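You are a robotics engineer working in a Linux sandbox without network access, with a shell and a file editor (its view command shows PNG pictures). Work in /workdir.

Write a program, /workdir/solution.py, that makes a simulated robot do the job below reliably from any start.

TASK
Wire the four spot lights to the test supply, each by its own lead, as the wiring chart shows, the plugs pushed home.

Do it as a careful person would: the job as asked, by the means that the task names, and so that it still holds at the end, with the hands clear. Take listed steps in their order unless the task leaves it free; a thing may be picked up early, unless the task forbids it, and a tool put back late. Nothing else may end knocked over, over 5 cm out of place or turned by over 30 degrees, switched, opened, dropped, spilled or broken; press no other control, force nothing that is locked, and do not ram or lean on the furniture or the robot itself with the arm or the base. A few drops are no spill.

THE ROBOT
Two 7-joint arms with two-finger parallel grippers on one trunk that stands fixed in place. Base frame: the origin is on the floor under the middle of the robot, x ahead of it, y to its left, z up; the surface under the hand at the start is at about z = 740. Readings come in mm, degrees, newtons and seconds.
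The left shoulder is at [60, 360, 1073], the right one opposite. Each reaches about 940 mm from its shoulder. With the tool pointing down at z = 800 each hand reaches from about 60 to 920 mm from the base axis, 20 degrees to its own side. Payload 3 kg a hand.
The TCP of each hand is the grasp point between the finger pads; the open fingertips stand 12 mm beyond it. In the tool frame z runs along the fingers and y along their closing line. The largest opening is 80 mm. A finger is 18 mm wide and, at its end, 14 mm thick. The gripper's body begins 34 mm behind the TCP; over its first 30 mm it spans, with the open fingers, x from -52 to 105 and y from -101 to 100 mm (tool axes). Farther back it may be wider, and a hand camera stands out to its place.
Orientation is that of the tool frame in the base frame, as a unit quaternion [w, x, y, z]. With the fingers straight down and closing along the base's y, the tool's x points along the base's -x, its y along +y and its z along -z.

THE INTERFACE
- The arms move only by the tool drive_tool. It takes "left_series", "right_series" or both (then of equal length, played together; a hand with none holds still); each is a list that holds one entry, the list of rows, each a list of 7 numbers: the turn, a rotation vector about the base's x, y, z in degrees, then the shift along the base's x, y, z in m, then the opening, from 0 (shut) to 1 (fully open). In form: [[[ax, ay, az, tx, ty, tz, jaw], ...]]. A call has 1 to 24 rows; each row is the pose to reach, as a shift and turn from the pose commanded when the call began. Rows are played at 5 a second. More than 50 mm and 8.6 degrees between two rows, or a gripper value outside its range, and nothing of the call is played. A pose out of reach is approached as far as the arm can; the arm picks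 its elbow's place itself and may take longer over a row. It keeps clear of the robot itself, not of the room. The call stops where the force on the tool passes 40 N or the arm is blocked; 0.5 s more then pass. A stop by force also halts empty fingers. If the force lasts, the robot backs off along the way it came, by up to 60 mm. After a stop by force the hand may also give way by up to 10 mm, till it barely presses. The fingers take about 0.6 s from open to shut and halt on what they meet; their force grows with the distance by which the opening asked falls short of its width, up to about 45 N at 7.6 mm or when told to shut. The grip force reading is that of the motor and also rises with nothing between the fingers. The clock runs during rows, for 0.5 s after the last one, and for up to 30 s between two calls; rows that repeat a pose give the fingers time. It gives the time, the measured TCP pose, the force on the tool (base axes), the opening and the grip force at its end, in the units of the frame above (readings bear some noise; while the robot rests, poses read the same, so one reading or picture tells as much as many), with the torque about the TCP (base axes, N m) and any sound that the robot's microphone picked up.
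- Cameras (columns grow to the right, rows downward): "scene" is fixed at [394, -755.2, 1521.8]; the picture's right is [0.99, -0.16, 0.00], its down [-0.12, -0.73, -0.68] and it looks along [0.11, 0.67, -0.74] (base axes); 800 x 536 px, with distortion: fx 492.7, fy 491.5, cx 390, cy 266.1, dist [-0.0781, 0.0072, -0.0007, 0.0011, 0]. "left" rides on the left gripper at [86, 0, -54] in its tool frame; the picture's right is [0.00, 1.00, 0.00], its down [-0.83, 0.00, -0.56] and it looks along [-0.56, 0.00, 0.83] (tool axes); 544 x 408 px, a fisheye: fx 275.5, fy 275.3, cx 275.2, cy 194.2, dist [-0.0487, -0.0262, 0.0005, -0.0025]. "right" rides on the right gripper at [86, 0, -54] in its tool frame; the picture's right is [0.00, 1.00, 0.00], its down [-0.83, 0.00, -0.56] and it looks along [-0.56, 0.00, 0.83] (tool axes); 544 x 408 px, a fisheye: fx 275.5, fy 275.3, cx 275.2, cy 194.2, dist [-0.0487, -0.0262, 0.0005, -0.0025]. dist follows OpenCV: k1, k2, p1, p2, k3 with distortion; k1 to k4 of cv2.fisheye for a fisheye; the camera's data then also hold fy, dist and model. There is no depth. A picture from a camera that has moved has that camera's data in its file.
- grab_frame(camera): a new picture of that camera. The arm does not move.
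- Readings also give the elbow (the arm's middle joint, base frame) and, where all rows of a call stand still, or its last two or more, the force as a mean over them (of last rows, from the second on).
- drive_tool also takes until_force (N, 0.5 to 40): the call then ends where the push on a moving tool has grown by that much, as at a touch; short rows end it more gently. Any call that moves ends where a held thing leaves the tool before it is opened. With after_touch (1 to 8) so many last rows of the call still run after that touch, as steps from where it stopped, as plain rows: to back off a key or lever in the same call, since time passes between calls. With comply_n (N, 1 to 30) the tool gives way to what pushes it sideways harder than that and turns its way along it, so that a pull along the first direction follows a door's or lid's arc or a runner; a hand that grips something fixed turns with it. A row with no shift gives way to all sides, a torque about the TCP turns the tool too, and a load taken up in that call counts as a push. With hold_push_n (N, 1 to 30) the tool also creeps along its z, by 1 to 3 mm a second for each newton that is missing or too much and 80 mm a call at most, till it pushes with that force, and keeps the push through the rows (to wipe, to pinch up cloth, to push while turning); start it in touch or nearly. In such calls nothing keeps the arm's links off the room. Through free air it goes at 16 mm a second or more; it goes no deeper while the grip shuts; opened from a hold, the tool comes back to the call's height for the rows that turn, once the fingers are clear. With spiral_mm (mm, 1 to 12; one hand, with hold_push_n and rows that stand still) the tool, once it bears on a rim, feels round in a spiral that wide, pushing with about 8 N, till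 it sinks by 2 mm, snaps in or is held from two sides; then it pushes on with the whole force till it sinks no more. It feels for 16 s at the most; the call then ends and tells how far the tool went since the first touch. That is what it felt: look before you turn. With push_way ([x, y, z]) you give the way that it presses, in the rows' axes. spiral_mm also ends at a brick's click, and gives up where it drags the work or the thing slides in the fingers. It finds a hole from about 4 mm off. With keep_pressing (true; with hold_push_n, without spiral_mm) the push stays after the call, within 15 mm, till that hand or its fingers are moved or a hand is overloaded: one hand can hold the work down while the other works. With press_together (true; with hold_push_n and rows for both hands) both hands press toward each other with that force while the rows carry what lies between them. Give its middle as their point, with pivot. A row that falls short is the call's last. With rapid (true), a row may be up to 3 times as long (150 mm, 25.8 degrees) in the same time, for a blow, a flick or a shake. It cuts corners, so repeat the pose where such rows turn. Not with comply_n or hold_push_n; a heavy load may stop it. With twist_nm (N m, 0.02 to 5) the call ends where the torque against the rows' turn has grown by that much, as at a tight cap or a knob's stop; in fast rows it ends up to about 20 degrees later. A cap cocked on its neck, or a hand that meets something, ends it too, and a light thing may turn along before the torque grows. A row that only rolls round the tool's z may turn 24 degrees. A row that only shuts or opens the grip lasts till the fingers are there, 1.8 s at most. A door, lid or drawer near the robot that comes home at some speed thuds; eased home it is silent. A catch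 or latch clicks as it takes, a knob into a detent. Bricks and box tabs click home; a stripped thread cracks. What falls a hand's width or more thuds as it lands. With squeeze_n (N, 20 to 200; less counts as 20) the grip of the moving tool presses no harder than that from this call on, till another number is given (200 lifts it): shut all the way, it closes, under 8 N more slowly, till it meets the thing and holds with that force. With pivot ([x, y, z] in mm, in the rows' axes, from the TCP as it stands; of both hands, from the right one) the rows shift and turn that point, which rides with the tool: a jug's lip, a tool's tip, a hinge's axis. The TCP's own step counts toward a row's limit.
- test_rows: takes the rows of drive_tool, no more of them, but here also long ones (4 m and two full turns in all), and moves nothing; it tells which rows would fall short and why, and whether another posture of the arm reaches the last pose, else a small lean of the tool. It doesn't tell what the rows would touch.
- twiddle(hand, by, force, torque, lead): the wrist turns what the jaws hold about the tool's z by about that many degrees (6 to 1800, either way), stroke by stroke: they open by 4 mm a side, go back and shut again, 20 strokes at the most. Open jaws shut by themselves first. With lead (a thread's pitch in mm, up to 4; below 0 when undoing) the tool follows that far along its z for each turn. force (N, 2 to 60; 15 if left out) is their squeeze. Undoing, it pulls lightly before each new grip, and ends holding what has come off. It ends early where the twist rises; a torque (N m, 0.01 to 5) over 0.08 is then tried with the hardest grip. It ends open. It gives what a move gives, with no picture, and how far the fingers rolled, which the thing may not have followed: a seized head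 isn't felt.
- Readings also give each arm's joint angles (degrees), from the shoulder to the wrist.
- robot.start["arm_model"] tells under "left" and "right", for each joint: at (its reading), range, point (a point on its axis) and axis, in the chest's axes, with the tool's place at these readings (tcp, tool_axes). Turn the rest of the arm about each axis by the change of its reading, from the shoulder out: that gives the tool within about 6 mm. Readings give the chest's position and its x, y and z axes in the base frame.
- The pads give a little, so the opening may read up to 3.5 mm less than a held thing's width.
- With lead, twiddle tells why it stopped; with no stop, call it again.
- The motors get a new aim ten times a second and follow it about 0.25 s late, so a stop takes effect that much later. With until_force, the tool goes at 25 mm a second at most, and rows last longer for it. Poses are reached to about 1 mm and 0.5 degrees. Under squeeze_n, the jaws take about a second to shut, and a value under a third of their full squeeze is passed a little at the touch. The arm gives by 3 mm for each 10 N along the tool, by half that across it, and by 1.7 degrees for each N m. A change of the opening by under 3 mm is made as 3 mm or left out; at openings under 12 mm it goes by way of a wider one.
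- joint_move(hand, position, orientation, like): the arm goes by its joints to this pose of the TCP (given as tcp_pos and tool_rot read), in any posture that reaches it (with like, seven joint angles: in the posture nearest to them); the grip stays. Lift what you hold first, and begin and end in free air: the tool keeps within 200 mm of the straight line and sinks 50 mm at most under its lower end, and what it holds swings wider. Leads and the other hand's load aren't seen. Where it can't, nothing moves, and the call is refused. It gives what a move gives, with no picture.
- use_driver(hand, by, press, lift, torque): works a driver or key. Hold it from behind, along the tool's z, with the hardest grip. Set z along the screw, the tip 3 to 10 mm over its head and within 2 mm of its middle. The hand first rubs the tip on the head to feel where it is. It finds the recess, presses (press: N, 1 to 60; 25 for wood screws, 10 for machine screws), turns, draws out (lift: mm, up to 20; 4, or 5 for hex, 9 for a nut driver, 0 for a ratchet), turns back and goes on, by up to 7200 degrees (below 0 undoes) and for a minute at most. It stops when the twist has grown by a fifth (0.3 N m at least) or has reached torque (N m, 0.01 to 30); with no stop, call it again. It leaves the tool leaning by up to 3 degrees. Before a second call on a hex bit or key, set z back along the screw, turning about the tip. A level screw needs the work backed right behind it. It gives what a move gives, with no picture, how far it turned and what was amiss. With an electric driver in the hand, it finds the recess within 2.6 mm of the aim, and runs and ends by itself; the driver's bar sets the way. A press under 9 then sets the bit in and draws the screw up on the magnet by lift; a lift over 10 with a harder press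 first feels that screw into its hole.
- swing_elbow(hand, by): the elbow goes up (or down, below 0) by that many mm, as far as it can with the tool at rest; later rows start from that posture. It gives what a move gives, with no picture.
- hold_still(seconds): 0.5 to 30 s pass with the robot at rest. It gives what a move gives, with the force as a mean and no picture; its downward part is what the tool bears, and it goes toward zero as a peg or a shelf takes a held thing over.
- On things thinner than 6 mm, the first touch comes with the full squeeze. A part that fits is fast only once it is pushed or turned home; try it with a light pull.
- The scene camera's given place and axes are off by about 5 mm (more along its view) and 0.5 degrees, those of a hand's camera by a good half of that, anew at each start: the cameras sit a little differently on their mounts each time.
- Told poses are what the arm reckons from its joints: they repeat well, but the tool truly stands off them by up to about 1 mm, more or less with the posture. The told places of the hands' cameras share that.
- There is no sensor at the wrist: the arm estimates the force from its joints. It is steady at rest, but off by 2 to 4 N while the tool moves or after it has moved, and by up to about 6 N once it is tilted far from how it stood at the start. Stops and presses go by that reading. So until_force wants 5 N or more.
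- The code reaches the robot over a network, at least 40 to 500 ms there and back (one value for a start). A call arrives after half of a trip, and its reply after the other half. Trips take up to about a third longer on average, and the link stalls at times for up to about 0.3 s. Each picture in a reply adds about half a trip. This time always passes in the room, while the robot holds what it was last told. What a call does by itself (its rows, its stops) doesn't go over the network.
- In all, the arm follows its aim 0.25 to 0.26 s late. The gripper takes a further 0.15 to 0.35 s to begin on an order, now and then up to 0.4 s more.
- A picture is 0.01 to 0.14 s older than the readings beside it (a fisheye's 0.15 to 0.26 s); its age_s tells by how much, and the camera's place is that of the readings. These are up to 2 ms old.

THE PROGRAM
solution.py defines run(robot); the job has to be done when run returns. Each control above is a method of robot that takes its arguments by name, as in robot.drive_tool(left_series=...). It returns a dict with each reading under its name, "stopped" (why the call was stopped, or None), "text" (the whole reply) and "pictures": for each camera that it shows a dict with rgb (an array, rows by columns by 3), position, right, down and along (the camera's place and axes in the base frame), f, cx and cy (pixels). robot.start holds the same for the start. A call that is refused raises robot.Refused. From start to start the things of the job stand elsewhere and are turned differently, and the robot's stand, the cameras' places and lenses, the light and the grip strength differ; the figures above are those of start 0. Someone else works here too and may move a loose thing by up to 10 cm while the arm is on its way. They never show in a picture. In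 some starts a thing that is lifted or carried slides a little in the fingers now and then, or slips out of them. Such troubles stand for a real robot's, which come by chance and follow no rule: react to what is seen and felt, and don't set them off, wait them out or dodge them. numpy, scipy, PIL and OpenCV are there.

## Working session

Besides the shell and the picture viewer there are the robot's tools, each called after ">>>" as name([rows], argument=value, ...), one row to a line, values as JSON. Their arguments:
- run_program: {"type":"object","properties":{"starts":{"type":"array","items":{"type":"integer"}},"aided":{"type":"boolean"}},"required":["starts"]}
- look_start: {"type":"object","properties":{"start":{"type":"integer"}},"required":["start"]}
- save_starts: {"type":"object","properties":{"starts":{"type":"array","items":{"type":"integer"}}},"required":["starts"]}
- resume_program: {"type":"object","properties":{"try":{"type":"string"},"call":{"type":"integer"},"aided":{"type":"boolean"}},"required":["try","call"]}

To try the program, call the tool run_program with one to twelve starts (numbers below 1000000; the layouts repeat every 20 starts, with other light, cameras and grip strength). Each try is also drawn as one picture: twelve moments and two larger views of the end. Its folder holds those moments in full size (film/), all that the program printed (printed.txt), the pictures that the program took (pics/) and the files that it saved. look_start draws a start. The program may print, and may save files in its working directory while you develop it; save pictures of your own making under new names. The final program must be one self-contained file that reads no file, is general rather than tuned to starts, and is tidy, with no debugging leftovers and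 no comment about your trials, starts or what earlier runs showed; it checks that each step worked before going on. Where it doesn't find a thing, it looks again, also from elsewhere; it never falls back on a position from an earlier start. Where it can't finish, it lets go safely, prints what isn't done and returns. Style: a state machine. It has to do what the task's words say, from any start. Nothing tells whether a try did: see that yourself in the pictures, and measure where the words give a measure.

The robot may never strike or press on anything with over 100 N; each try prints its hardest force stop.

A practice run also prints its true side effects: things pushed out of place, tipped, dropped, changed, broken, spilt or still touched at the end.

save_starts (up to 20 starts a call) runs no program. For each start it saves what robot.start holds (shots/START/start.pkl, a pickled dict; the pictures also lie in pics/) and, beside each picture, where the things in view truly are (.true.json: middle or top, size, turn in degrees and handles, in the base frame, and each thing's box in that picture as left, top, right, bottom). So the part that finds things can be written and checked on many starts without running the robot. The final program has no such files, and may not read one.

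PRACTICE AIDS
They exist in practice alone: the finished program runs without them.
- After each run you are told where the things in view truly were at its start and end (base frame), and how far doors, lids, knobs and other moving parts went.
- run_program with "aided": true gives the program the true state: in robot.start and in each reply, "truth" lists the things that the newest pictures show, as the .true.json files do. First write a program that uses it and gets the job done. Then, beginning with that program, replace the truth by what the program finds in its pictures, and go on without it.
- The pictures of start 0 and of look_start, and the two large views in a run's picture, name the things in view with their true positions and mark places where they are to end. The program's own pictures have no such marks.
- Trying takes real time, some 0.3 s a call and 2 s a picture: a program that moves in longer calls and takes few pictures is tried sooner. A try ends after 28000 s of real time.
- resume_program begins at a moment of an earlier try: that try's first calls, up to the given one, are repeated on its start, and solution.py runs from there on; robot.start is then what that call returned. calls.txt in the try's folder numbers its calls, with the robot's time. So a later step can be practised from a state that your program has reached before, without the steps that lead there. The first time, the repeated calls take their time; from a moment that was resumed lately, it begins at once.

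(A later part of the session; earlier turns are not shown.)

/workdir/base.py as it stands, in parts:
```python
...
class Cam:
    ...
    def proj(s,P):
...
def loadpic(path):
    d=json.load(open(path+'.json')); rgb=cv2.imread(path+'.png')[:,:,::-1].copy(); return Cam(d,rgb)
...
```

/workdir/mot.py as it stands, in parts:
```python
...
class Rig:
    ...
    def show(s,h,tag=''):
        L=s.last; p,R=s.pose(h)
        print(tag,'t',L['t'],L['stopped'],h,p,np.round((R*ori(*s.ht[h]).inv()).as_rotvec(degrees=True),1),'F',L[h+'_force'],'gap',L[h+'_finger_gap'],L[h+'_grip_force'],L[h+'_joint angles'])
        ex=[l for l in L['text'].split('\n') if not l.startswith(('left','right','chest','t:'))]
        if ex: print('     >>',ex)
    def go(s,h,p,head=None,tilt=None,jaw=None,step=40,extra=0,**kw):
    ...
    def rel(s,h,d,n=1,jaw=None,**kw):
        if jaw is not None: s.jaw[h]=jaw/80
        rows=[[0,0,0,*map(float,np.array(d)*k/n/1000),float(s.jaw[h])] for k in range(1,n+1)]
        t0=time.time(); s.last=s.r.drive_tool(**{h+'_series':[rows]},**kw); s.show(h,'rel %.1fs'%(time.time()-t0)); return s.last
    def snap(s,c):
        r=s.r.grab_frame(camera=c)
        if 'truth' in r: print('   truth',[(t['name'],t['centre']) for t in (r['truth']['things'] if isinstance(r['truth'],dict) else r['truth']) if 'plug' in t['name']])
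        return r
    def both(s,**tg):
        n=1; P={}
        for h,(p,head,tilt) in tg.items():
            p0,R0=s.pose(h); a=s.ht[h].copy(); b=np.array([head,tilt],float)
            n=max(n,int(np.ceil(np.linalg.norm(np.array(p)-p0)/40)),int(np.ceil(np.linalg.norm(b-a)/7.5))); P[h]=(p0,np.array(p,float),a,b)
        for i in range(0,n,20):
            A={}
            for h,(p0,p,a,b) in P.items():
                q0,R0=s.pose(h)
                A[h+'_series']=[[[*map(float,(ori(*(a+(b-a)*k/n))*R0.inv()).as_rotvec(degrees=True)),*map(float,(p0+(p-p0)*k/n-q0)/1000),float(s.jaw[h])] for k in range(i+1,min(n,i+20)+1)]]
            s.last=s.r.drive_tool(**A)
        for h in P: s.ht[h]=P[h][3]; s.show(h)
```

>>> run_program(starts=[10,11,12,13,14,15,16,17,18,19])

```text
start 10: the program ran to its end; ended at 6 s after 9 calls; force stops 0; side effects: none; picture: runs/005_start10/film.png
truly, at the start (base frame, mm): red lead middle [491.0, -204.0, 744.0]; red plug middle [516.0, 34.0, 747.0], turned 4.0 degrees; red plug middle [470.0, -443.0, 747.0], turned -180.0 degrees; blue lead middle [466.0, -147.0, 757.0]; blue plug middle [458.0, 78.0, 747.0], turned 0.0 degrees; blue plug middle [513.0, -366.0, 747.0], turned -158.0 degrees; yellow lead middle [341.0, -73.0, 743.0]; yellow plug middle [362.0, 165.0, 747.0], turned -1.0 degrees; yellow plug middle [293.0, -307.0, 747.0], turned -17.0 degrees; green lead middle [348.0, -118.0, 743.0]; green plug middle [309.0, 105.0, 747.0], turned 16.0 degrees; green plug middle [413.0, -336.0, 747.0], turned -149.0 degrees; green stick lamp middle [544.0, 311.0, 803.0], turned -170.0 degrees; red stick lamp middle [480.0, 311.0, 803.0], turned -130.0 degrees; green stick lamp middle [416.0, 311.0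, 803.0], turned 30.0 degrees; red stick lamp middle [544.0, 375.0, 803.0], turned -10.0 degrees
truly, at the end (base frame, mm): red lead middle [491.0, -204.0, 744.0]; red plug middle [516.0, 34.0, 747.0], turned 4.0 degrees; red plug middle [470.0, -443.0, 747.0], turned -180.0 degrees; blue lead middle [466.0, -147.0, 757.0]; blue plug middle [458.0, 78.0, 747.0], turned 0.0 degrees; blue plug middle [513.0, -366.0, 747.0], turned -158.0 degrees; yellow lead middle [341.0, -73.0, 743.0]; yellow plug middle [362.0, 165.0, 747.0], turned -1.0 degrees; yellow plug middle [293.0, -307.0, 747.0], turned -17.0 degrees; green lead middle [348.0, -118.0, 743.0]; green plug middle [309.0, 105.0, 747.0], turned 16.0 degrees; green plug middle [413.0, -336.0, 747.0], turned -149.0 degrees; red stick lamp middle [480.0, 311.0, 803.0], turned -130.0 degrees; green stick lamp middle [544.0, 311.0, 803.0], turned -170.0 degrees; green stick lamp middle [416.0, 311.0, 803.0], turned 30.0 degrees; red stick lamp middle [480.0, 375.0, 803.0], turned -90.0 degrees

start 11: the program ran to its end; ended at 7 s after 9 calls; force stops 0; side effects: none; picture: runs/005_start11/film.png
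truly, at the start (base frame, mm): red lead middle [390.0, -157.0, 743.0]; red plug middle [360.0, 82.0, 747.0], turned -82.0 degrees; red plug middle [418.0, -396.0, 747.0], turned 19.0 degrees; blue lead middle [520.0, -117.0, 744.0]; blue plug middle [545.0, 110.0, 747.0], turned 12.0 degrees; blue plug middle [499.0, -344.0, 747.0], turned 178.0 degrees; yellow lead middle [339.0, -81.0, 743.0]; yellow plug middle [378.0, 157.0, 747.0], turned 17.0 degrees; yellow plug middle [300.0, -319.0, 747.0], turned -99.0 degrees; green lead middle [513.0, -60.0, 744.0]; green plug middle [456.0, 160.0, 747.0], turned 5.0 degrees; green plug middle [562.0, -282.0, 747.0], turned 20.0 degrees; wiring chart middle [796.0, -152.0, 908.0], turned -93.0 degrees; green stick lamp middle [544.0, 361.0, 803.0], turned -170.0 degrees; red stick lamp middle [480.0, 361.0, 803.0], turned -130.0 degrees; red stick lamp middle [544.0, 425.0, 803.0], turned -10.0 degrees
truly, at the end (base frame, mm): red lead middle [390.0, -157.0, 743.0]; red plug middle [360.0, 82.0, 747.0], turned -82.0 degrees; red plug middle [418.0, -396.0, 747.0], turned 19.0 degrees; blue lead middle [520.0, -117.0, 744.0]; blue plug middle [545.0, 110.0, 747.0], turned 12.0 degrees; blue plug middle [499.0, -344.0, 747.0], turned 178.0 degrees; yellow lead middle [339.0, -81.0, 743.0]; yellow plug middle [378.0, 157.0, 747.0], turned 17.0 degrees; yellow plug middle [300.0, -319.0, 747.0], turned -99.0 degrees; green lead middle [513.0, -60.0, 744.0]; green plug middle [456.0, 160.0, 747.0], turned 5.0 degrees; green plug middle [562.0, -282.0, 747.0], turned 20.0 degrees; red stick lamp middle [480.0, 361.0, 803.0], turned -130.0 degrees; green stick lamp middle [416.0, 361.0, 803.0], turned 30.0 degrees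; green stick lamp middle [544.0, 361.0, 803.0], turned -170.0 degrees; red stick lamp middle [480.0, 425.0, 803.0], turned -90.0 degrees

start 12: the program ran to its end; ended at 6 s after 9 calls; force stops 0; side effects: none; picture: runs/005_start12/film.png
truly, at the start (base frame, mm): red lead middle [408.0, -154.0, 743.0]; red plug middle [389.0, 87.0, 747.0], turned 14.0 degrees; red plug middle [427.0, -393.0, 747.0], turned 14.0 degrees; blue lead middle [545.0, -143.0, 743.0]; blue plug middle [529.0, 85.0, 747.0], turned 22.0 degrees; blue plug middle [562.0, -372.0, 747.0], turned 23.0 degrees; yellow lead middle [341.0, -158.0, 743.0]; yellow plug middle [305.0, 80.0, 747.0], turned 16.0 degrees; yellow plug middle [377.0, -396.0, 747.0], turned 18.0 degrees; green lead middle [489.0, -50.0, 743.0]; green plug middle [473.0, 178.0, 747.0], turned 21.0 degrees; green plug middle [505.0, -278.0, 747.0], turned 18.0 degrees; green stick lamp middle [544.0, 361.0, 803.0], turned -170.0 degrees; red stick lamp middle [480.0, 361.0, 803.0], turned -130.0 degrees; green stick lamp middle [416.0, 361.0, 803.0], turned 30.0 degrees; red stick lamp middle [544.0, 425.0, 803.0], turned -10.0 degrees
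truly, at the end (base frame, mm): red lead middle [408.0, -154.0, 743.0]; red plug middle [389.0, 87.0, 747.0], turned 14.0 degrees; red plug middle [427.0, -393.0, 747.0], turned 14.0 degrees; blue lead middle [545.0, -143.0, 743.0]; blue plug middle [529.0, 85.0, 747.0], turned 22.0 degrees; blue plug middle [562.0, -372.0, 747.0], turned 23.0 degrees; yellow lead middle [341.0, -158.0, 743.0]; yellow plug middle [305.0, 80.0, 747.0], turned 16.0 degrees; yellow plug middle [377.0, -396.0, 747.0], turned 18.0 degrees; green lead middle [489.0, -50.0, 743.0]; green plug middle [473.0, 178.0, 747.0], turned 21.0 degrees; green plug middle [505.0, -278.0, 747.0], turned 18.0 degrees; red stick lamp middle [480.0, 361.0, 803.0], turned -130.0 degrees; green stick lamp middle [416.0, 361.0, 803.0], turned 30.0 degrees; green stick lamp middle [544.0, 361.0, 803.0], turned -170.0 degrees; red stick lamp middle [480.0, 425.0, 803.0], turned -90.0 degrees

start 13: the program ran to its end; ended at 6 s after 9 calls; force stops 0; side effects: none; picture: runs/005_start13/film.png
truly, at the start (base frame, mm): red lead middle [395.0, -125.0, 743.0]; red plug middle [376.0, 115.0, 747.0], turned 34.0 degrees; red plug middle [439.0, -362.0, 747.0], turned 41.0 degrees; blue lead middle [441.0, 19.0, 743.0]; blue plug middle [398.0, 241.0, 747.0], turned 11.0 degrees; blue plug middle [485.0, -202.0, 747.0], turned -11.0 degrees; yellow lead middle [337.0, -36.0, 743.0]; yellow plug middle [333.0, 204.0, 747.0], turned 18.0 degrees; yellow plug middle [341.0, -277.0, 747.0], turned 25.0 degrees; green lead middle [448.0, 18.0, 744.0]; green plug middle [487.0, 244.0, 747.0], turned 9.0 degrees; green plug middle [413.0, -208.0, 747.0], turned 1.0 degrees; green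 stick lamp middle [544.0, 411.0, 803.0], turned -170.0 degrees; red stick lamp middle [480.0, 411.0, 803.0], turned -130.0 degrees; green stick lamp middle [416.0, 411.0, 803.0], turned 30.0 degrees; wiring chart middle [796.0, -68.0, 908.0], turned -88.0 degrees
truly, at the end (base frame, mm): red lead middle [395.0, -125.0, 743.0]; red plug middle [376.0, 115.0, 747.0], turned 34.0 degrees; red plug middle [439.0, -362.0, 747.0], turned 41.0 degrees; blue lead middle [441.0, 19.0, 743.0]; blue plug middle [398.0, 241.0, 747.0], turned 11.0 degrees; blue plug middle [485.0, -202.0, 747.0], turned -11.0 degrees; yellow lead middle [337.0, -36.0, 743.0]; yellow plug middle [333.0, 204.0, 747.0], turned 18.0 degrees; yellow plug middle [341.0, -277.0, 747.0], turned 25.0 degrees; green lead middle [448.0, 18.0, 744.0]; green plug middle [487.0, 244.0, 747.0], turned 9.0 degrees; green plug middle [413.0, -208.0, 747.0], turned 1.0 degrees; red stick lamp middle [480.0, 411.0, 803.0], turned -130.0 degrees; green stick lamp middle [416.0, 411.0, 803.0], turned 30.0 degrees; green stick lamp middle [544.0, 411.0, 803.0], turned -170.0 degrees; red stick lamp middle [480.0, 475.0, 803.0], turned -90.0 degrees

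start 14: the program ran to its end; ended at 7 s after 9 calls; force stops 0; side effects: none; picture: runs/005_start14/film.png
truly, at the start (base frame, mm): red lead middle [354.0, -88.0, 743.0]; red plug middle [346.0, 156.0, 747.0], turned 66.0 degrees; red plug middle [338.0, -329.0, 747.0], turned -99.0 degrees; blue lead middle [517.0, -135.0, 743.0]; blue plug middle [473.0, 90.0, 747.0], turned 28.0 degrees; blue plug middle [561.0, -359.0, 747.0], turned 30.0 degrees; yellow lead middle [328.0, -246.0, 743.0]; yellow plug middle [304.0, -25.0, 747.0], turned -35.0 degrees; yellow plug middle [381.0, -469.0, 747.0], turned -18.0 degrees; green lead middle [426.0, -59.0, 743.0]; green plug middle [444.0, 169.0, 747.0], turned 12.0 degrees; green plug middle [408.0, -287.0, 747.0], turned 10.0 degrees; green stick lamp middle [544.0, 311.0, 803.0], turned -170.0 degrees; red stick lamp middle [480.0, 311.0, 803.0], turned -130.0 degrees; wiring chart middle [814.0, -132.0, 908.0], turned -86.0 degrees; red stick lamp middle [544.0, 375.0, 803.0], turned -10.0 degrees
truly, at the end (base frame, mm): red lead middle [354.0, -88.0, 743.0]; red plug middle [346.0, 156.0, 747.0], turned 66.0 degrees; red plug middle [338.0, -329.0, 747.0], turned -99.0 degrees; blue lead middle [517.0, -135.0, 743.0]; blue plug middle [473.0, 90.0, 747.0], turned 28.0 degrees; blue plug middle [561.0, -359.0, 747.0], turned 30.0 degrees; yellow lead middle [328.0, -246.0, 743.0]; yellow plug middle [304.0, -25.0, 747.0], turned -35.0 degrees; yellow plug middle [381.0, -469.0, 747.0], turned -18.0 degrees; green lead middle [426.0, -59.0, 743.0]; green plug middle [444.0, 169.0, 747.0], turned 12.0 degrees; green plug middle [408.0, -287.0, 747.0], turned 10.0 degrees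; red stick lamp middle [480.0, 311.0, 803.0], turned -130.0 degrees; green stick lamp middle [416.0, 311.0, 803.0], turned 30.0 degrees; green stick lamp middle [544.0, 311.0, 803.0], turned -170.0 degrees; red stick lamp middle [480.0, 375.0, 803.0], turned -90.0 degrees

start 15: the program ran to its end; ended at 6 s after 9 calls; force stops 0; side effects: none; picture: runs/005_start15/film.png
truly, at the start (base frame, mm): red lead middle [382.0, -151.0, 743.0]; red plug middle [369.0, 90.0, 747.0], turned 12.0 degrees; red plug middle [395.0, -391.0, 747.0], turned 13.0 degrees; blue lead middle [547.0, -184.0, 743.0]; blue plug middle [553.0, 43.0, 747.0], turned 18.0 degrees; blue plug middle [567.0, -415.0, 747.0], turned 69.0 degrees; yellow lead middle [329.0, -169.0, 743.0]; yellow plug middle [309.0, 71.0, 747.0], turned 12.0 degrees; yellow plug middle [349.0, -409.0, 747.0], turned 14.0 degrees; green lead middle [494.0, -27.0, 743.0]; green plug middle [460.0, 200.0, 747.0], turned 27.0 degrees; green plug middle [528.0, -253.0, 747.0], turned 25.0 degrees; green stick lamp middle [544.0, 361.0, 803.0], turned -170.0 degrees; red stick lamp middle [480.0, 361.0, 803.0], turned -130.0 degrees; wiring chart middle [783.0, -25.0, 908.0], turned -95.0 degrees; green stick lamp middle [416.0, 361.0, 803.0], turned 30.0 degrees
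truly, at the end (base frame, mm): red lead middle [382.0, -151.0, 743.0]; red plug middle [369.0, 90.0, 747.0], turned 12.0 degrees; red plug middle [395.0, -391.0, 747.0], turned 13.0 degrees; blue lead middle [547.0, -184.0, 743.0]; blue plug middle [553.0, 43.0, 747.0], turned 18.0 degrees; blue plug middle [567.0, -415.0, 747.0], turned 69.0 degrees; yellow lead middle [329.0, -169.0, 743.0]; yellow plug middle [309.0, 71.0, 747.0], turned 12.0 degrees; yellow plug middle [349.0, -409.0, 747.0], turned 14.0 degrees; green lead middle [494.0, -27.0, 743.0]; green plug middle [460.0, 200.0, 747.0], turned 27.0 degrees; green plug middle [528.0, -253.0, 747.0], turned 25.0 degrees; red stick lamp middle [480.0, 361.0, 803.0], turned -130.0 degrees; green stick lamp middle [544.0, 361.0, 803.0], turned -170.0 degrees; green stick lamp middle [416.0, 361.0, 803.0], turned 30.0 degrees; red stick lamp middle [480.0, 425.0, 803.0], turned -90.0 degrees

start 16: the program ran to its end; ended at 10 s after 9 calls; force stops 0; side effects: none; picture: runs/005_start16/film.png
truly, at the start (base frame, mm): red lead middle [511.0, -122.0, 743.0]; red plug middle [570.0, 112.0, 747.0], turned -6.0 degrees; red plug middle [445.0, -352.0, 747.0], turned -5.0 degrees; blue lead middle [553.0, -29.0, 743.0]; blue plug middle [544.0, 199.0, 747.0], turned 28.0 degrees; blue plug middle [580.0, -257.0, 747.0], turned 31.0 degrees; yellow lead middle [370.0, -141.0, 743.0]; yellow plug middle [363.0, 99.0, 747.0], turned 9.0 degrees; yellow plug middle [378.0, -382.0, 747.0], turned 11.0 degrees; green lead middle [478.0, -147.0, 743.0]; green plug middle [465.0, 82.0, 747.0], turned 25.0 degrees; green plug middle [490.0, -376.0, 747.0], turned -177.0 degrees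; green stick lamp middle [594.0, 361.0, 803.0], turned -170.0 degrees; red stick lamp middle [530.0, 361.0, 803.0], turned -130.0 degrees; green stick lamp middle [466.0, 361.0, 803.0], turned 30.0 degrees; wiring chart middle [826.0, 27.0, 908.0], turned -93.0 degrees
truly, at the end (base frame, mm): red lead middle [511.0, -122.0, 743.0]; red plug middle [570.0, 112.0, 747.0], turned -6.0 degrees; red plug middle [445.0, -352.0, 747.0], turned -5.0 degrees; blue lead middle [553.0, -29.0, 743.0]; blue plug middle [544.0, 199.0, 747.0], turned 28.0 degrees; blue plug middle [580.0, -257.0, 747.0], turned 31.0 degrees; yellow lead middle [370.0, -141.0, 743.0]; yellow plug middle [363.0, 99.0, 747.0], turned 9.0 degrees; yellow plug middle [378.0, -382.0, 747.0], turned 11.0 degrees; green lead middle [478.0, -147.0, 743.0]; green plug middle [465.0, 82.0, 747.0], turned 25.0 degrees; green plug middle [490.0, -376.0, 747.0], turned -177.0 degrees; green stick lamp middle [466.0, 361.0, 803.0], turned 30.0 degrees; red stick lamp middle [530.0, 361.0, 803.0], turned -130.0 degrees; green stick lamp middle [594.0, 361.0, 803.0], turned -170.0 degrees; red stick lamp middle [466.0, 425.0, 803.0], turned 150.0 degrees

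start 17: the program ran to its end; ended at 9 s after 9 calls; force stops 0; side effects: none; picture: runs/005_start17/film.png
truly, at the start (base frame, mm): red lead middle [524.0, -213.0, 743.0]; red plug middle [469.0, 22.0, 747.0], turned 22.0 degrees; red plug middle [578.0, -447.0, 747.0], turned 23.0 degrees; blue lead middle [609.0, -31.0, 743.0]; blue plug middle [586.0, 197.0, 747.0], turned 25.0 degrees; blue plug middle [633.0, -258.0, 747.0], turned 20.0 degrees; yellow lead middle [444.0, -188.0, 743.0]; yellow plug middle [389.0, 46.0, 747.0], turned 21.0 degrees; yellow plug middle [500.0, -423.0, 747.0], turned 22.0 degrees; green lead middle [620.0, -142.0, 743.0]; green plug middle [637.0, 88.0, 747.0], turned 61.0 degrees; green plug middle [657.0, -369.0, 747.0], turned 54.0 degrees; green stick lamp middle [516.0, 361.0, 803.0], turned 30.0 degrees; red stick lamp middle [580.0, 361.0, 803.0], turned -130.0 degrees; green stick lamp middle [644.0, 361.0, 803.0], turned -170.0 degrees; red stick lamp middle [516.0, 425.0, 803.0], turned 150.0 degrees
truly, at the end (base frame, mm): red lead middle [524.0, -213.0, 743.0]; red plug middle [469.0, 22.0, 747.0], turned 22.0 degrees; red plug middle [578.0, -447.0, 747.0], turned 23.0 degrees; blue lead middle [609.0, -31.0, 743.0]; blue plug middle [586.0, 197.0, 747.0], turned 25.0 degrees; blue plug middle [633.0, -258.0, 747.0], turned 20.0 degrees; yellow lead middle [444.0, -188.0, 743.0]; yellow plug middle [389.0, 46.0, 747.0], turned 21.0 degrees; yellow plug middle [500.0, -423.0, 747.0], turned 22.0 degrees; green lead middle [620.0, -142.0, 743.0]; green plug middle [637.0, 88.0, 747.0], turned 61.0 degrees; green plug middle [657.0, -369.0, 747.0], turned 54.0 degrees; green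 stick lamp middle [516.0, 361.0, 803.0], turned 30.0 degrees; red stick lamp middle [580.0, 361.0, 803.0], turned -130.0 degrees; green stick lamp middle [644.0, 361.0, 803.0], turned -170.0 degrees; red stick lamp middle [516.0, 425.0, 803.0], turned 150.0 degrees

start 18: the program ran to its end; ended at 7 s after 9 calls; force stops 0; side effects: none; picture: runs/005_start18/film.png
truly, at the start (base frame, mm): red lead middle [454.0, 60.0, 743.0]; red plug middle [475.0, 300.0, 747.0], turned -5.0 degrees; red plug middle [429.0, -180.0, 747.0], turned 19.0 degrees; blue lead middle [568.0, 37.0, 743.0]; blue plug middle [556.0, 266.0, 747.0], turned 20.0 degrees; blue plug middle [581.0, -191.0, 747.0], turned 22.0 degrees; yellow lead middle [339.0, -7.0, 743.0]; yellow plug middle [354.0, 233.0, 747.0], turned 4.0 degrees; yellow plug middle [325.0, -247.0, 747.0], turned 6.0 degrees; green lead middle [440.0, 55.0, 743.0]; green plug middle [417.0, 282.0, 747.0], turned 23.0 degrees; green plug middle [466.0, -172.0, 747.0], turned -172.0 degrees; green stick lamp middle [594.0, 461.0, 803.0], turned -170.0 degrees; red stick lamp middle [530.0, 461.0, 803.0], turned -130.0 degrees; green stick lamp middle [466.0, 461.0, 803.0], turned 30.0 degrees; red stick lamp middle [594.0, 525.0, 803.0], turned -10.0 degrees
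truly, at the end (base frame, mm): red lead middle [454.0, 60.0, 743.0]; red plug middle [475.0, 300.0, 747.0], turned -5.0 degrees; red plug middle [429.0, -180.0, 747.0], turned 19.0 degrees; blue lead middle [568.0, 37.0, 743.0]; blue plug middle [556.0, 266.0, 747.0], turned 20.0 degrees; blue plug middle [581.0, -191.0, 747.0], turned 22.0 degrees; yellow lead middle [339.0, -7.0, 743.0]; yellow plug middle [354.0, 233.0, 747.0], turned 4.0 degrees; yellow plug middle [325.0, -247.0, 747.0], turned 6.0 degrees; green lead middle [440.0, 55.0, 743.0]; green plug middle [417.0, 282.0, 747.0], turned 23.0 degrees; green plug middle [466.0, -172.0, 747.0], turned -172.0 degrees; green stick lamp middle [466.0, 461.0, 803.0], turned 30.0 degrees; red stick lamp middle [530.0, 461.0, 803.0], turned -130.0 degrees; green stick lamp middle [594.0, 461.0, 803.0], turned -170.0 degrees; guard nut middle [405.0, -505.0, 746.0], turned -90.0 degrees

start 19: the program ran to its end; ended at 8 s after 9 calls; force stops 0; side effects: none; picture: runs/005_start19/film.png
truly, at the start (base frame, mm): red lead middle [359.0, -38.0, 743.0]; red plug middle [349.0, 199.0, 747.0], turned -158.0 degrees; red plug middle [370.0, -276.0, 747.0], turned -26.0 degrees; blue lead middle [515.0, 78.0, 743.0]; blue plug middle [466.0, 301.0, 747.0], turned 30.0 degrees; blue plug middle [565.0, -146.0, 747.0], turned 32.0 degrees; yellow lead middle [363.0, 28.0, 744.0]; yellow plug middle [391.0, 260.0, 747.0], turned -68.0 degrees; yellow plug middle [336.0, -206.0, 747.0], turned -172.0 degrees; green lead middle [421.0, -40.0, 743.0]; green plug middle [418.0, 189.0, 747.0], turned 21.0 degrees; green plug middle [425.0, -268.0, 747.0], turned 19.0 degrees; green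 stick lamp middle [544.0, 461.0, 803.0], turned -170.0 degrees; red stick lamp middle [480.0, 461.0, 803.0], turned -130.0 degrees; green stick lamp middle [416.0, 461.0, 803.0], turned 30.0 degrees; red stick lamp middle [544.0, 525.0, 803.0], turned -10.0 degrees
truly, at the end (base frame, mm): red lead middle [359.0, -38.0, 743.0]; red plug middle [349.0, 199.0, 747.0], turned -158.0 degrees; red plug middle [370.0, -276.0, 747.0], turned -26.0 degrees; blue lead middle [515.0, 78.0, 743.0]; blue plug middle [466.0, 301.0, 747.0], turned 30.0 degrees; blue plug middle [565.0, -146.0, 747.0], turned 32.0 degrees; yellow lead middle [363.0, 28.0, 744.0]; yellow plug middle [391.0, 260.0, 747.0], turned -68.0 degrees; yellow plug middle [336.0, -206.0, 747.0], turned -172.0 degrees; green lead middle [421.0, -40.0, 743.0]; green plug middle [418.0, 189.0, 747.0], turned 21.0 degrees; green plug middle [425.0, -268.0, 747.0], turned 19.0 degrees; red stick lamp middle [480.0, 461.0, 803.0], turned -130.0 degrees; green stick lamp middle [416.0, 461.0, 803.0], turned 30.0 degrees; green stick lamp middle [544.0, 461.0, 803.0], turned -170.0 degrees; bowl guard middle [520.0, -520.0, 759.0], turned -90.0 degrees
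```

View /workdir/v/a.png

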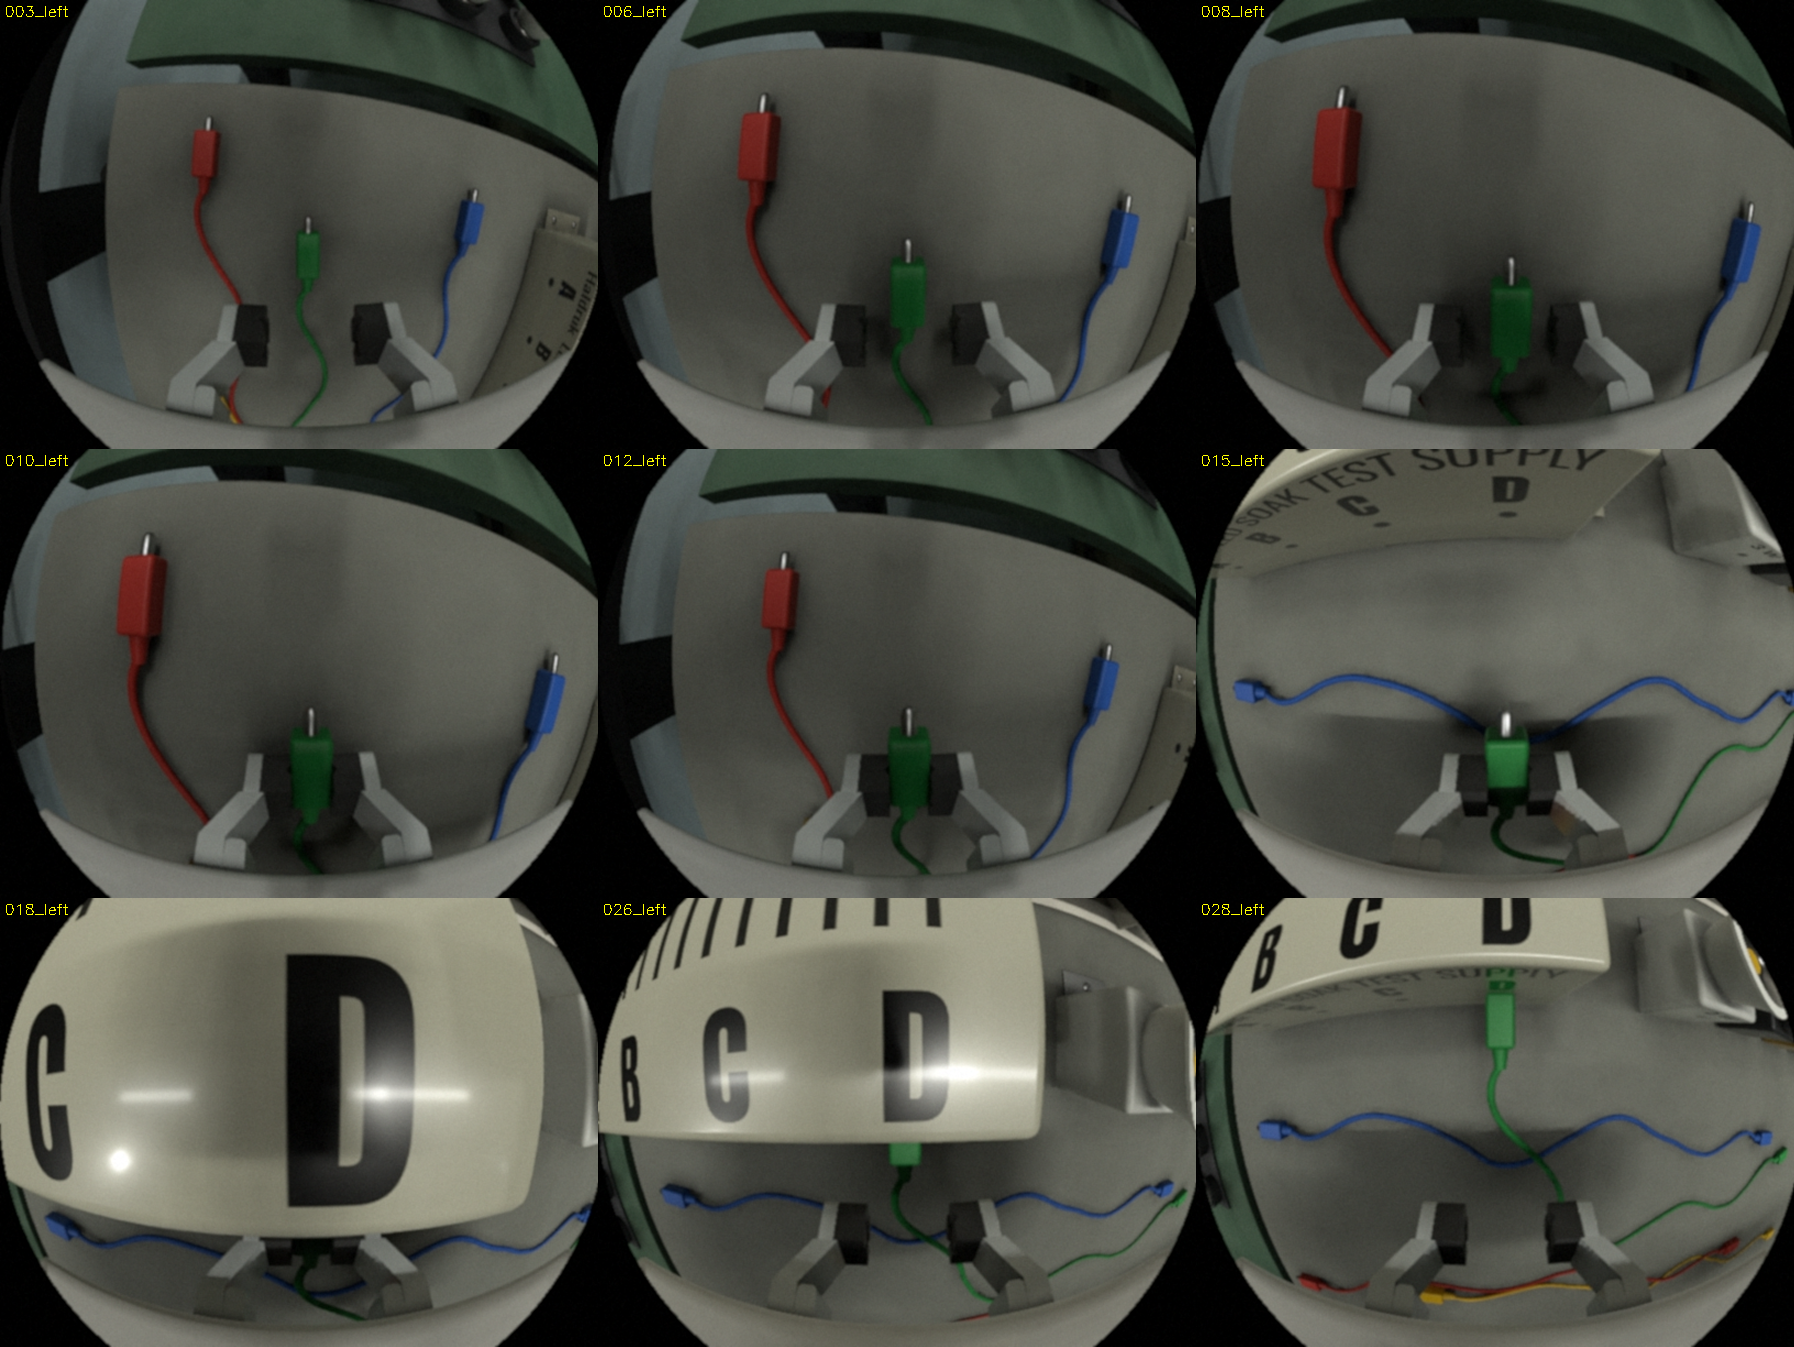

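```bash
cd /workdir; cat > s1.py <<'EOF'
from base import *
import glob,time
def pics(s):
    d=f'runs/{"004" if s<10 else "005"}_start{s}/pics/'
    fs=sorted(f[:-5] for f in glob.glob(d+'*.json') if '/000_' not in f and 'true' not in f)
    return [loadpic(f) for f in fs]
def samp(img,uv):
    sh=uv.shape[:-1]; m=uv.reshape(-1,sh[-1],2).astype(np.float32)
    return cv2.remap(img,m[...,0],m[...,1],cv2.INTER_LINEAR,borderValue=np.nan).reshape(sh)
def resp(c,P):
    g=np.log(cv2.GaussianBlur(c.rgb.astype(np.float32).mean(2),(0,0),0.5)+8)
    uv=c.proj(P); dy=c.proj(P+[0,1,0])-uv; dz=c.proj(P+[0,0,1])-uv
    mid=samp(g,uv); ring=np.array([samp(g,uv+6*(np.cos(a)*dy+np.sin(a)*dz)) for a in np.arange(8)*np.pi/4])
    r=ring.min(0)-mid-0.5*(ring.max(0)-ring.min(0))
    return np.clip(np.nan_to_num(r),0,0.4)
if __name__=='__main__':
  out=[]
  for s in range(20):
    t0=time.time()
    C=pics(s); xs=np.arange(520,780.); ys=np.arange(-600,400.)
    P=np.stack(np.broadcast_arrays(xs[:,None],ys[None],780.),-1)
    S=sum(cv2.dilate(resp(c,P),np.ones((7,5))) for c in C[2:])
    S=cv2.GaussianBlur(S,(0,0),2)
    def comb(p):
        return sum(np.roll(np.sqrt(S),-k*p,1) for k in range(4))
    a=comb(50); i,j=np.unravel_index(a.argmax(),a.shape)
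    b=comb(82); b[:,j-246-60:]=0; k,l=np.unravel_index(b.argmax(),b.shape)
    print(s,'D',xs[i],ys[j],round(a.max(),2),'silver',xs[k],ys[l],round(b.max(),2),'diff',ys[j]-ys[l],'%.1f'%(time.time()-t0))
    out.append(np.clip(S*300,0,255).astype(np.uint8)[::-1,::-1])
  cv2.imwrite('v/a.png',cv2.resize(np.vstack([np.hstack(out[i:i+2]) for i in range(0,8,2)]),None,fx=0.7,fy=0.7,interpolation=cv2.INTER_AREA))
EOF
python3 s1.py
```

```text
0 D 669.0 -46.0 3.49 silver 673.0 -412.0 2.74 diff 366.0 0.4
1 D 572.0 112.0 3.45 silver 572.0 -263.0 3.11 diff 375.0 0.4
2 D 572.0 59.0 3.66 silver 573.0 -310.0 2.8 diff 369.0 0.4
3 D 574.0 11.0 4.18 silver 574.0 -359.0 3.02 diff 370.0 0.4
4 D 571.0 8.0 4.08 silver 572.0 -361.0 3.29 diff 369.0 0.4
5 D 576.0 61.0 4.09 silver 576.0 -309.0 3.3 diff 370.0 0.4
6 D 573.0 60.0 3.33 silver 575.0 -313.0 2.7 diff 373.0 0.4
7 D 576.0 -92.0 4.48 silver 576.0 -463.0 2.86 diff 371.0 0.4
8 D 574.0 -90.0 4.11 silver 573.0 -463.0 2.61 diff 373.0 0.4
9 D 574.0 10.0 4.25 silver 575.0 -363.0 3.38 diff 373.0 0.4
10 D 573.0 -43.0 4.44 silver 573.0 -414.0 3.24 diff 371.0 0.4
11 D 572.0 6.0 4.42 silver 573.0 -363.0 3.17 diff 369.0 0.4
12 D 572.0 12.0 4.29 silver 571.0 -355.0 2.88 diff 367.0 0.4
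13 D 573.0 62.0 3.92 silver 572.0 -309.0 3.21 diff 371.0 0.4
14 D 576.0 -42.0 4.24 silver 574.0 -410.0 2.6 diff 368.0 0.4
15 D 575.0 8.0 3.7 silver 576.0 -360.0 2.58 diff 368.0 0.4
16 D 626.0 7.0 4.55 silver 624.0 -364.0 3.31 diff 371.0 0.4
17 D 672.0 7.0 4.6 silver 672.0 -363.0 3.22 diff 370.0 0.4
18 D 626.0 109.0 3.67 silver 624.0 -263.0 3.35 diff 372.0 0.4
19 D 573.0 112.0 3.41 silver 572.0 -264.0 3.46 diff 376.0 0.4
```

View /workdir/v/a.png

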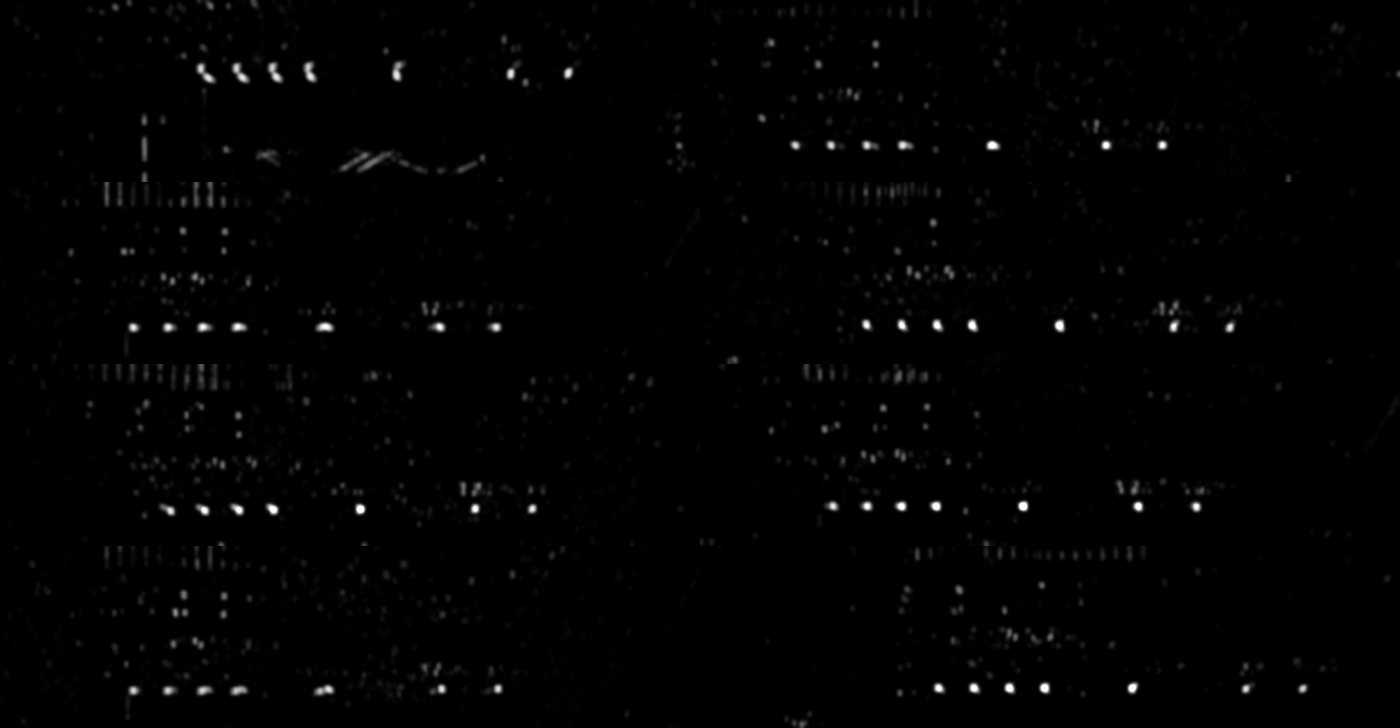

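```bash
cd /workdir
cat mot.py | sed "s/for h in P: s.ht\[h\]=P\[h\]\[3\]; s.show(h)/for h in P: s.ht[h]=P[h][3]/; s/        print(tag,/        log(tag,/; s/if ex: print(/if ex: log(/; s/if 'truth' in r: print(.*/if 'truth' in r: log('   truth',[(t['name'],t['centre'],t['tilt']) for t in (r['truth']['things'] if isinstance(r['truth'],dict) else r['truth']) if t['name']==WATCH])/" > mot2.py; cat >> mot2.py <<'EOF'
WATCH='green plug'
def log(*a):
    with open('log.txt','a') as f: print(*a,file=f)
EOF
cat mot2.py > solution.py; cat >> solution.py <<'EOF'
def run(robot):
    g=Rig(robot); F=575; D=10
    g.both(left=([400,420,1000],90,0),right=([F-70,D-200,950],-180,-15))
    h='right'
    g.go(h,[F-70,D-190,850]); g.snap(h)
    g.go(h,[F-70,D-310,850]); g.snap(h)
    g.go(h,[F-130,D-250,900],-180,0)
    g.go(h,[F-130,D-250,870],-90,15); g.snap(h)
    g.go(h,[F-140,D-300,840],0,40); g.snap(h)
    g.go(h,[F-140,D-200,840],0,40); g.snap(h)
    g.go(h,[F-169,D-300,966],0,20); g.snap(h)
    g.go('left',[F-169,0,1000],90,-50); g.snap('left')
    g.go(h,[F-169,D-300,966],-90,0); g.snap('left')
    g.go('left',[400,420,1000],90,0)
    g.go(h,[F-100,-282,860],0,40,38); g.snap(h)
    T=np.array([562-8+2.3-1,-282,740+4+14.9])
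    g.go(h,T+[-20,0,40],step=15,until_force=8); g.snap(h)
    g.go(h,T+[0,0,20],step=15,until_force=8)
    g.go(h,T,step=5,until_force=8); g.snap(h); g.snap('scene')
    g.rel(h,[0,0,0],jaw=0); g.snap(h)
    g.rel(h,[-20,0,25],2); 
    g.rel(h,[-100,0,0],4); g.snap(h)
    g.rel(h,[0,0,-24],2); g.rel(h,[0,0,0],2,jaw=40); g.rel(h,[0,0,50],2); g.snap(h); g.snap('scene')
EOF
```

```text
(no output)
```

>>> run_program(starts=[11], aided=true)

```text
start 11: the program ran to its end; ended at 53 s after 37 calls; force stops 0; side effects: none; picture: runs/006_start11/film.png
truly, at the start (base frame, mm): red lead middle [390.0, -157.0, 743.0]; red plug middle [360.0, 82.0, 747.0], turned -82.0 degrees; red plug middle [418.0, -396.0, 747.0], turned 19.0 degrees; blue lead middle [520.0, -117.0, 744.0]; blue plug middle [545.0, 110.0, 747.0], turned 12.0 degrees; blue plug middle [499.0, -344.0, 747.0], turned 178.0 degrees; yellow lead middle [339.0, -81.0, 743.0]; yellow plug middle [378.0, 157.0, 747.0], turned 17.0 degrees; yellow plug middle [300.0, -319.0, 747.0], turned -99.0 degrees; green lead middle [513.0, -60.0, 744.0]; green plug middle [456.0, 160.0, 747.0], turned 5.0 degrees; green plug middle [562.0, -282.0, 747.0], turned 20.0 degrees; wiring chart middle [796.0, -152.0, 908.0], turned -93.0 degrees; green stick lamp middle [544.0, 361.0, 803.0], turned -170.0 degrees; red stick lamp middle [480.0, 361.0, 803.0], turned -130.0 degrees; red stick lamp middle [544.0, 425.0, 803.0], turned -10.0 degrees
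truly, at the end (base frame, mm): red lead middle [390.0, -157.0, 743.0]; red plug middle [360.0, 82.0, 747.0], turned -82.0 degrees; red plug middle [418.0, -396.0, 747.0], turned 19.0 degrees; blue lead middle [488.0, -115.0, 744.0]; blue plug middle [489.0, -330.0, 747.0], turned -173.0 degrees; yellow lead middle [339.0, -81.0, 743.0]; yellow plug middle [378.0, 157.0, 747.0], turned 17.0 degrees; yellow plug middle [300.0, -319.0, 747.0], turned -99.0 degrees; green lead middle [476.0, -60.0, 744.0]; green plug middle [456.0, 160.0, 747.0], turned -94.0 degrees; green plug middle [445.0, -281.0, 747.0], turned 4.0 degrees; guard nut middle [355.0, -605.0, 746.0], turned -90.0 degrees; bowl guard middle [520.0, -620.0, 759.0], turned -90.0 degrees; wiring chart middle [796.0, -152.0, 908.0], turned -93.0 degrees; fan motor middle [340.0, -700.0, 797.0], turned -82.0 degrees
```

```bash
cd /workdir; P=runs/006_start11; ls $P; cut -c1-230 $P/log.txt; ls $P/pics | grep png | tr '\n' ' '
```

```text
calls.txt
film
film.png
log.txt
pics
printed.txt
solution.py
go3 0.8s t 4.6 None right [ 504.3 -180.4  850.5] [-0.4 -0.1 -0.2] F [0.0, 1.2, -0.1] gap 79.9 0.1 [8.6, 11.8, 8.5, 146.9, -42.9, 9.6, 58.4]
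   truth [('green plug', [456.0, 160.0, 747.0], 90), ('green plug', [562.0, -282.0, 747.0], 90)]
go3 1.0s t 6.5 None right [ 505.2 -299.6  849. ] [0.4 0.1 0.4] F [-0.7, 4.7, 0.0] gap 79.9 0.1 [-8.7, 9.0, 10.2, 154.0, -33.6, 2.6, 34.2]
   truth [('green plug', [456.0, 160.0, 747.0], 90), ('green plug', [562.0, -282.0, 747.0], 90)]
go3 0.5s t 8.2 None right [ 444.9 -240.2  900.1] [-0.3 -0.3 -0.2] F [0.6, 1.7, -0.2] gap 79.9 0.0 [-10.6, -6.9, 29.1, 155.6, 5.8, 30.4, 13.5]
go13 2.1s t 11.5 None right [ 445.  -239.9  870.6] [-0.1  0.2 -0. ] F [-0.1, 2.2, 1.0] gap 79.9 0.0 [-6.9, 1.3, 27.1, 151.1, -25.6, 36.0, -48.1]
   truth [('green plug', [456.0, 160.0, 747.0], 90), ('green plug', [562.0, -282.0, 747.0], 90)]
go13 2.3s t 15.4 None right [ 435.4 -289.7  840.3] [ 0.1 -0.2  0.3] F [-0.5, 5.1, -2.9] gap 79.9 0.0 [-12.2, 3.3, 21.6, 156.3, -160.5, 20.4, -12.1]
   truth [('green plug', [456.0, 160.0, 747.0], 90), ('green plug', [562.0, -282.0, 747.0], 90)]
go3 0.6s t 17.1 None right [ 434.4 -190.8  839.4] [-0.3  0.  -0.2] F [-1.7, 3.7, -2.5] gap 79.9 0.0 [-3.1, 6.8, 26.5, 153.3, -133.6, 24.5, -27.4]
   truth [('green plug', [456.0, 160.0, 747.0], 90), ('green plug', [562.0, -282.0, 747.0], 90)]
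go5 1.3s t 20.1 None right [ 406.5 -289.4  966.5] [0.3 0.1 0.1] F [0.8, 3.6, -2.7] gap 79.9 0.0 [24.2, -33.0, -19.2, 172.8, -33.9, 22.0, -144.1]
   truth [('green plug', [456.0, 160.0, 747.0], 90), ('green plug', [562.0, -282.0, 747.0], 90)]
go11 1.7s t 23.4 None left [4.0610e+02 1.0000e-01 1.0002e+03] [-0.2  0.   0.1] F [1.5, 2.2, -1.0] gap 79.9 0.1 [63.9, -9.0, -22.8, 146.5, 82.5, 32.7, -119.5]
   truth [('green plug', [456.0, 160.0, 747.0], 90), ('green plug', [562.0, -282.0, 747.0], 90)]
go13 1.8s t 27.1 None right [ 405.7 -290.4  965.7] [-0.1  0.1  0.2] F [0.7, 1.5, 0.2] gap 79.9 0.0 [17.5, -25.2, -6.7, 161.5, -4.1, 43.8, -75.8]
   truth [('green plug', [456.0, 160.0, 747.0], 90), ('green plug', [562.0, -282.0, 747.0], 90)]
go11 2.0s t 30.4 None left [399.2 419.3 999.6] [-0.2 -0.2 -0.2] F [0.6, -1.6, -0.5] gap 79.9 0.2 [7.4, -32.7, -18.4, 160.3, -12.3, 51.5, -90.7]
go14 2.0s t 34.0 None right [ 475.1 -281.1  860.4] [0.2 0.2 0.3] F [-3.3, 5.5, -1.2] gap 38.2 0.0 [2.9, 4.7, 5.8, 149.1, -157.0, 14.4, -16.1]
   truth [('green plug', [456.0, 160.0, 747.0], 90), ('green plug', [562.0, -282.0, 747.0], 90)]
go6 2.6s t 38.5 None right [ 535.4 -282.5  798.1] [-0.2 -0.1 -0.3] F [-0.7, 4.4, 0.0] gap 38.2 0.0 [1.8, 21.4, 6.0, 136.9, -159.0, 19.4, -15.5]
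   truth [('green plug', [456.0, 160.0, 747.0], 90), ('green plug', [562.0, -282.0, 747.0], 90)]
go2 1.1s t 40.8 None right [ 554.7 -281.7  779.8] [-0.2 -0.1  0.2] F [-1.8, 2.9, -1.8] gap 38.2 0.1 [1.3, 26.3, 6.2, 132.5, -160.1, 19.8, -15.5]
go5 2.2s t 42.7 stopped in row 5 (right hand): the force on the tool changed by as much as was asked; the commanded pose now lies on the row's line, as far along as the tool got right [ 555.3 -281.5  763.1] [0.6 0.1 0.1] F [-2.1, 
     >> ["stopped in row 5 (right hand): the force on the tool changed by as much as was asked; the commanded pose now lies on the row's line, as far along as the tool got"]
   truth [('green plug', [456.0, 160.0, 747.0], 90), ('green plug', [563.0, -281.0, 748.0], 96)]
   truth [('green plug', [563.0, -281.0, 748.0], 96)]
rel 1.7s t 44.6 None right [ 556.1 -281.9  762.8] [0.5 0.  0. ] F [-2.4, 4.4, -2.3] gap 26.6 38.9 [0.2, 29.1, 7.3, 131.4, -162.1, 21.2, -13.9]
   truth [('green plug', [567.0, -281.0, 747.0], 89)]
rel 2.0s t 46.1 None right [ 535.3 -282.6  787.7] [0.5 0.1 0. ] F [1.0, 5.6, -3.4] gap 26.6 38.9 [0.2, 23.2, 7.5, 136.4, -161.4, 20.4, -13.8]
rel 3.1s t 47.7 None right [ 435.2 -282.3  788. ] [ 0.1  0.3 -0.3] F [-0.5, 5.6, -2.8] gap 26.6 38.6 [1.0, 13.8, 10.3, 154.3, -161.0, 28.6, -9.6]
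   truth [('green plug', [446.0, -282.0, 773.0], 90)]
rel 1.7s t 49.2 None right [ 435.3 -281.7  764.6] [ 0.1  0.2 -0.3] F [-2.0, 4.1, -2.4] gap 26.6 38.9 [1.1, 18.8, 10.3, 153.1, -162.0, 32.4, -8.8]
rel 1.7s t 50.5 None right [ 435.2 -281.7  764.5] [ 0.1  0.3 -0.3] F [-2.1, 4.1, -2.4] gap 39.6 0.0 [1.0, 18.7, 10.3, 153.1, -162.0, 32.3, -8.8]
rel 0.5s t 51.7 None right [ 435.3 -282.1  813.9] [ 0.1  0.3 -0.3] F [-1.7, 3.6, -2.4] gap 39.6 0.1 [0.9, 8.6, 10.2, 155.2, -159.6, 24.3, -10.9]
   truth [('green plug', [445.0, -281.0, 747.0], 90)]
   truth [('green plug', [456.0, 160.0, 747.0], 90), ('green plug', [445.0, -281.0, 747.0], 90)]
000_left.png 000_right.png 000_scene.png 003_right.png 006_right.png 010_right.png 012_right.png 015_right.png 017_right.png 020_left.png 022_left.png 026_right.png 029_right.png 032_right.png 033_scene.png 035_right.png 038_right.png 043_right.png 044_scene.png 
```

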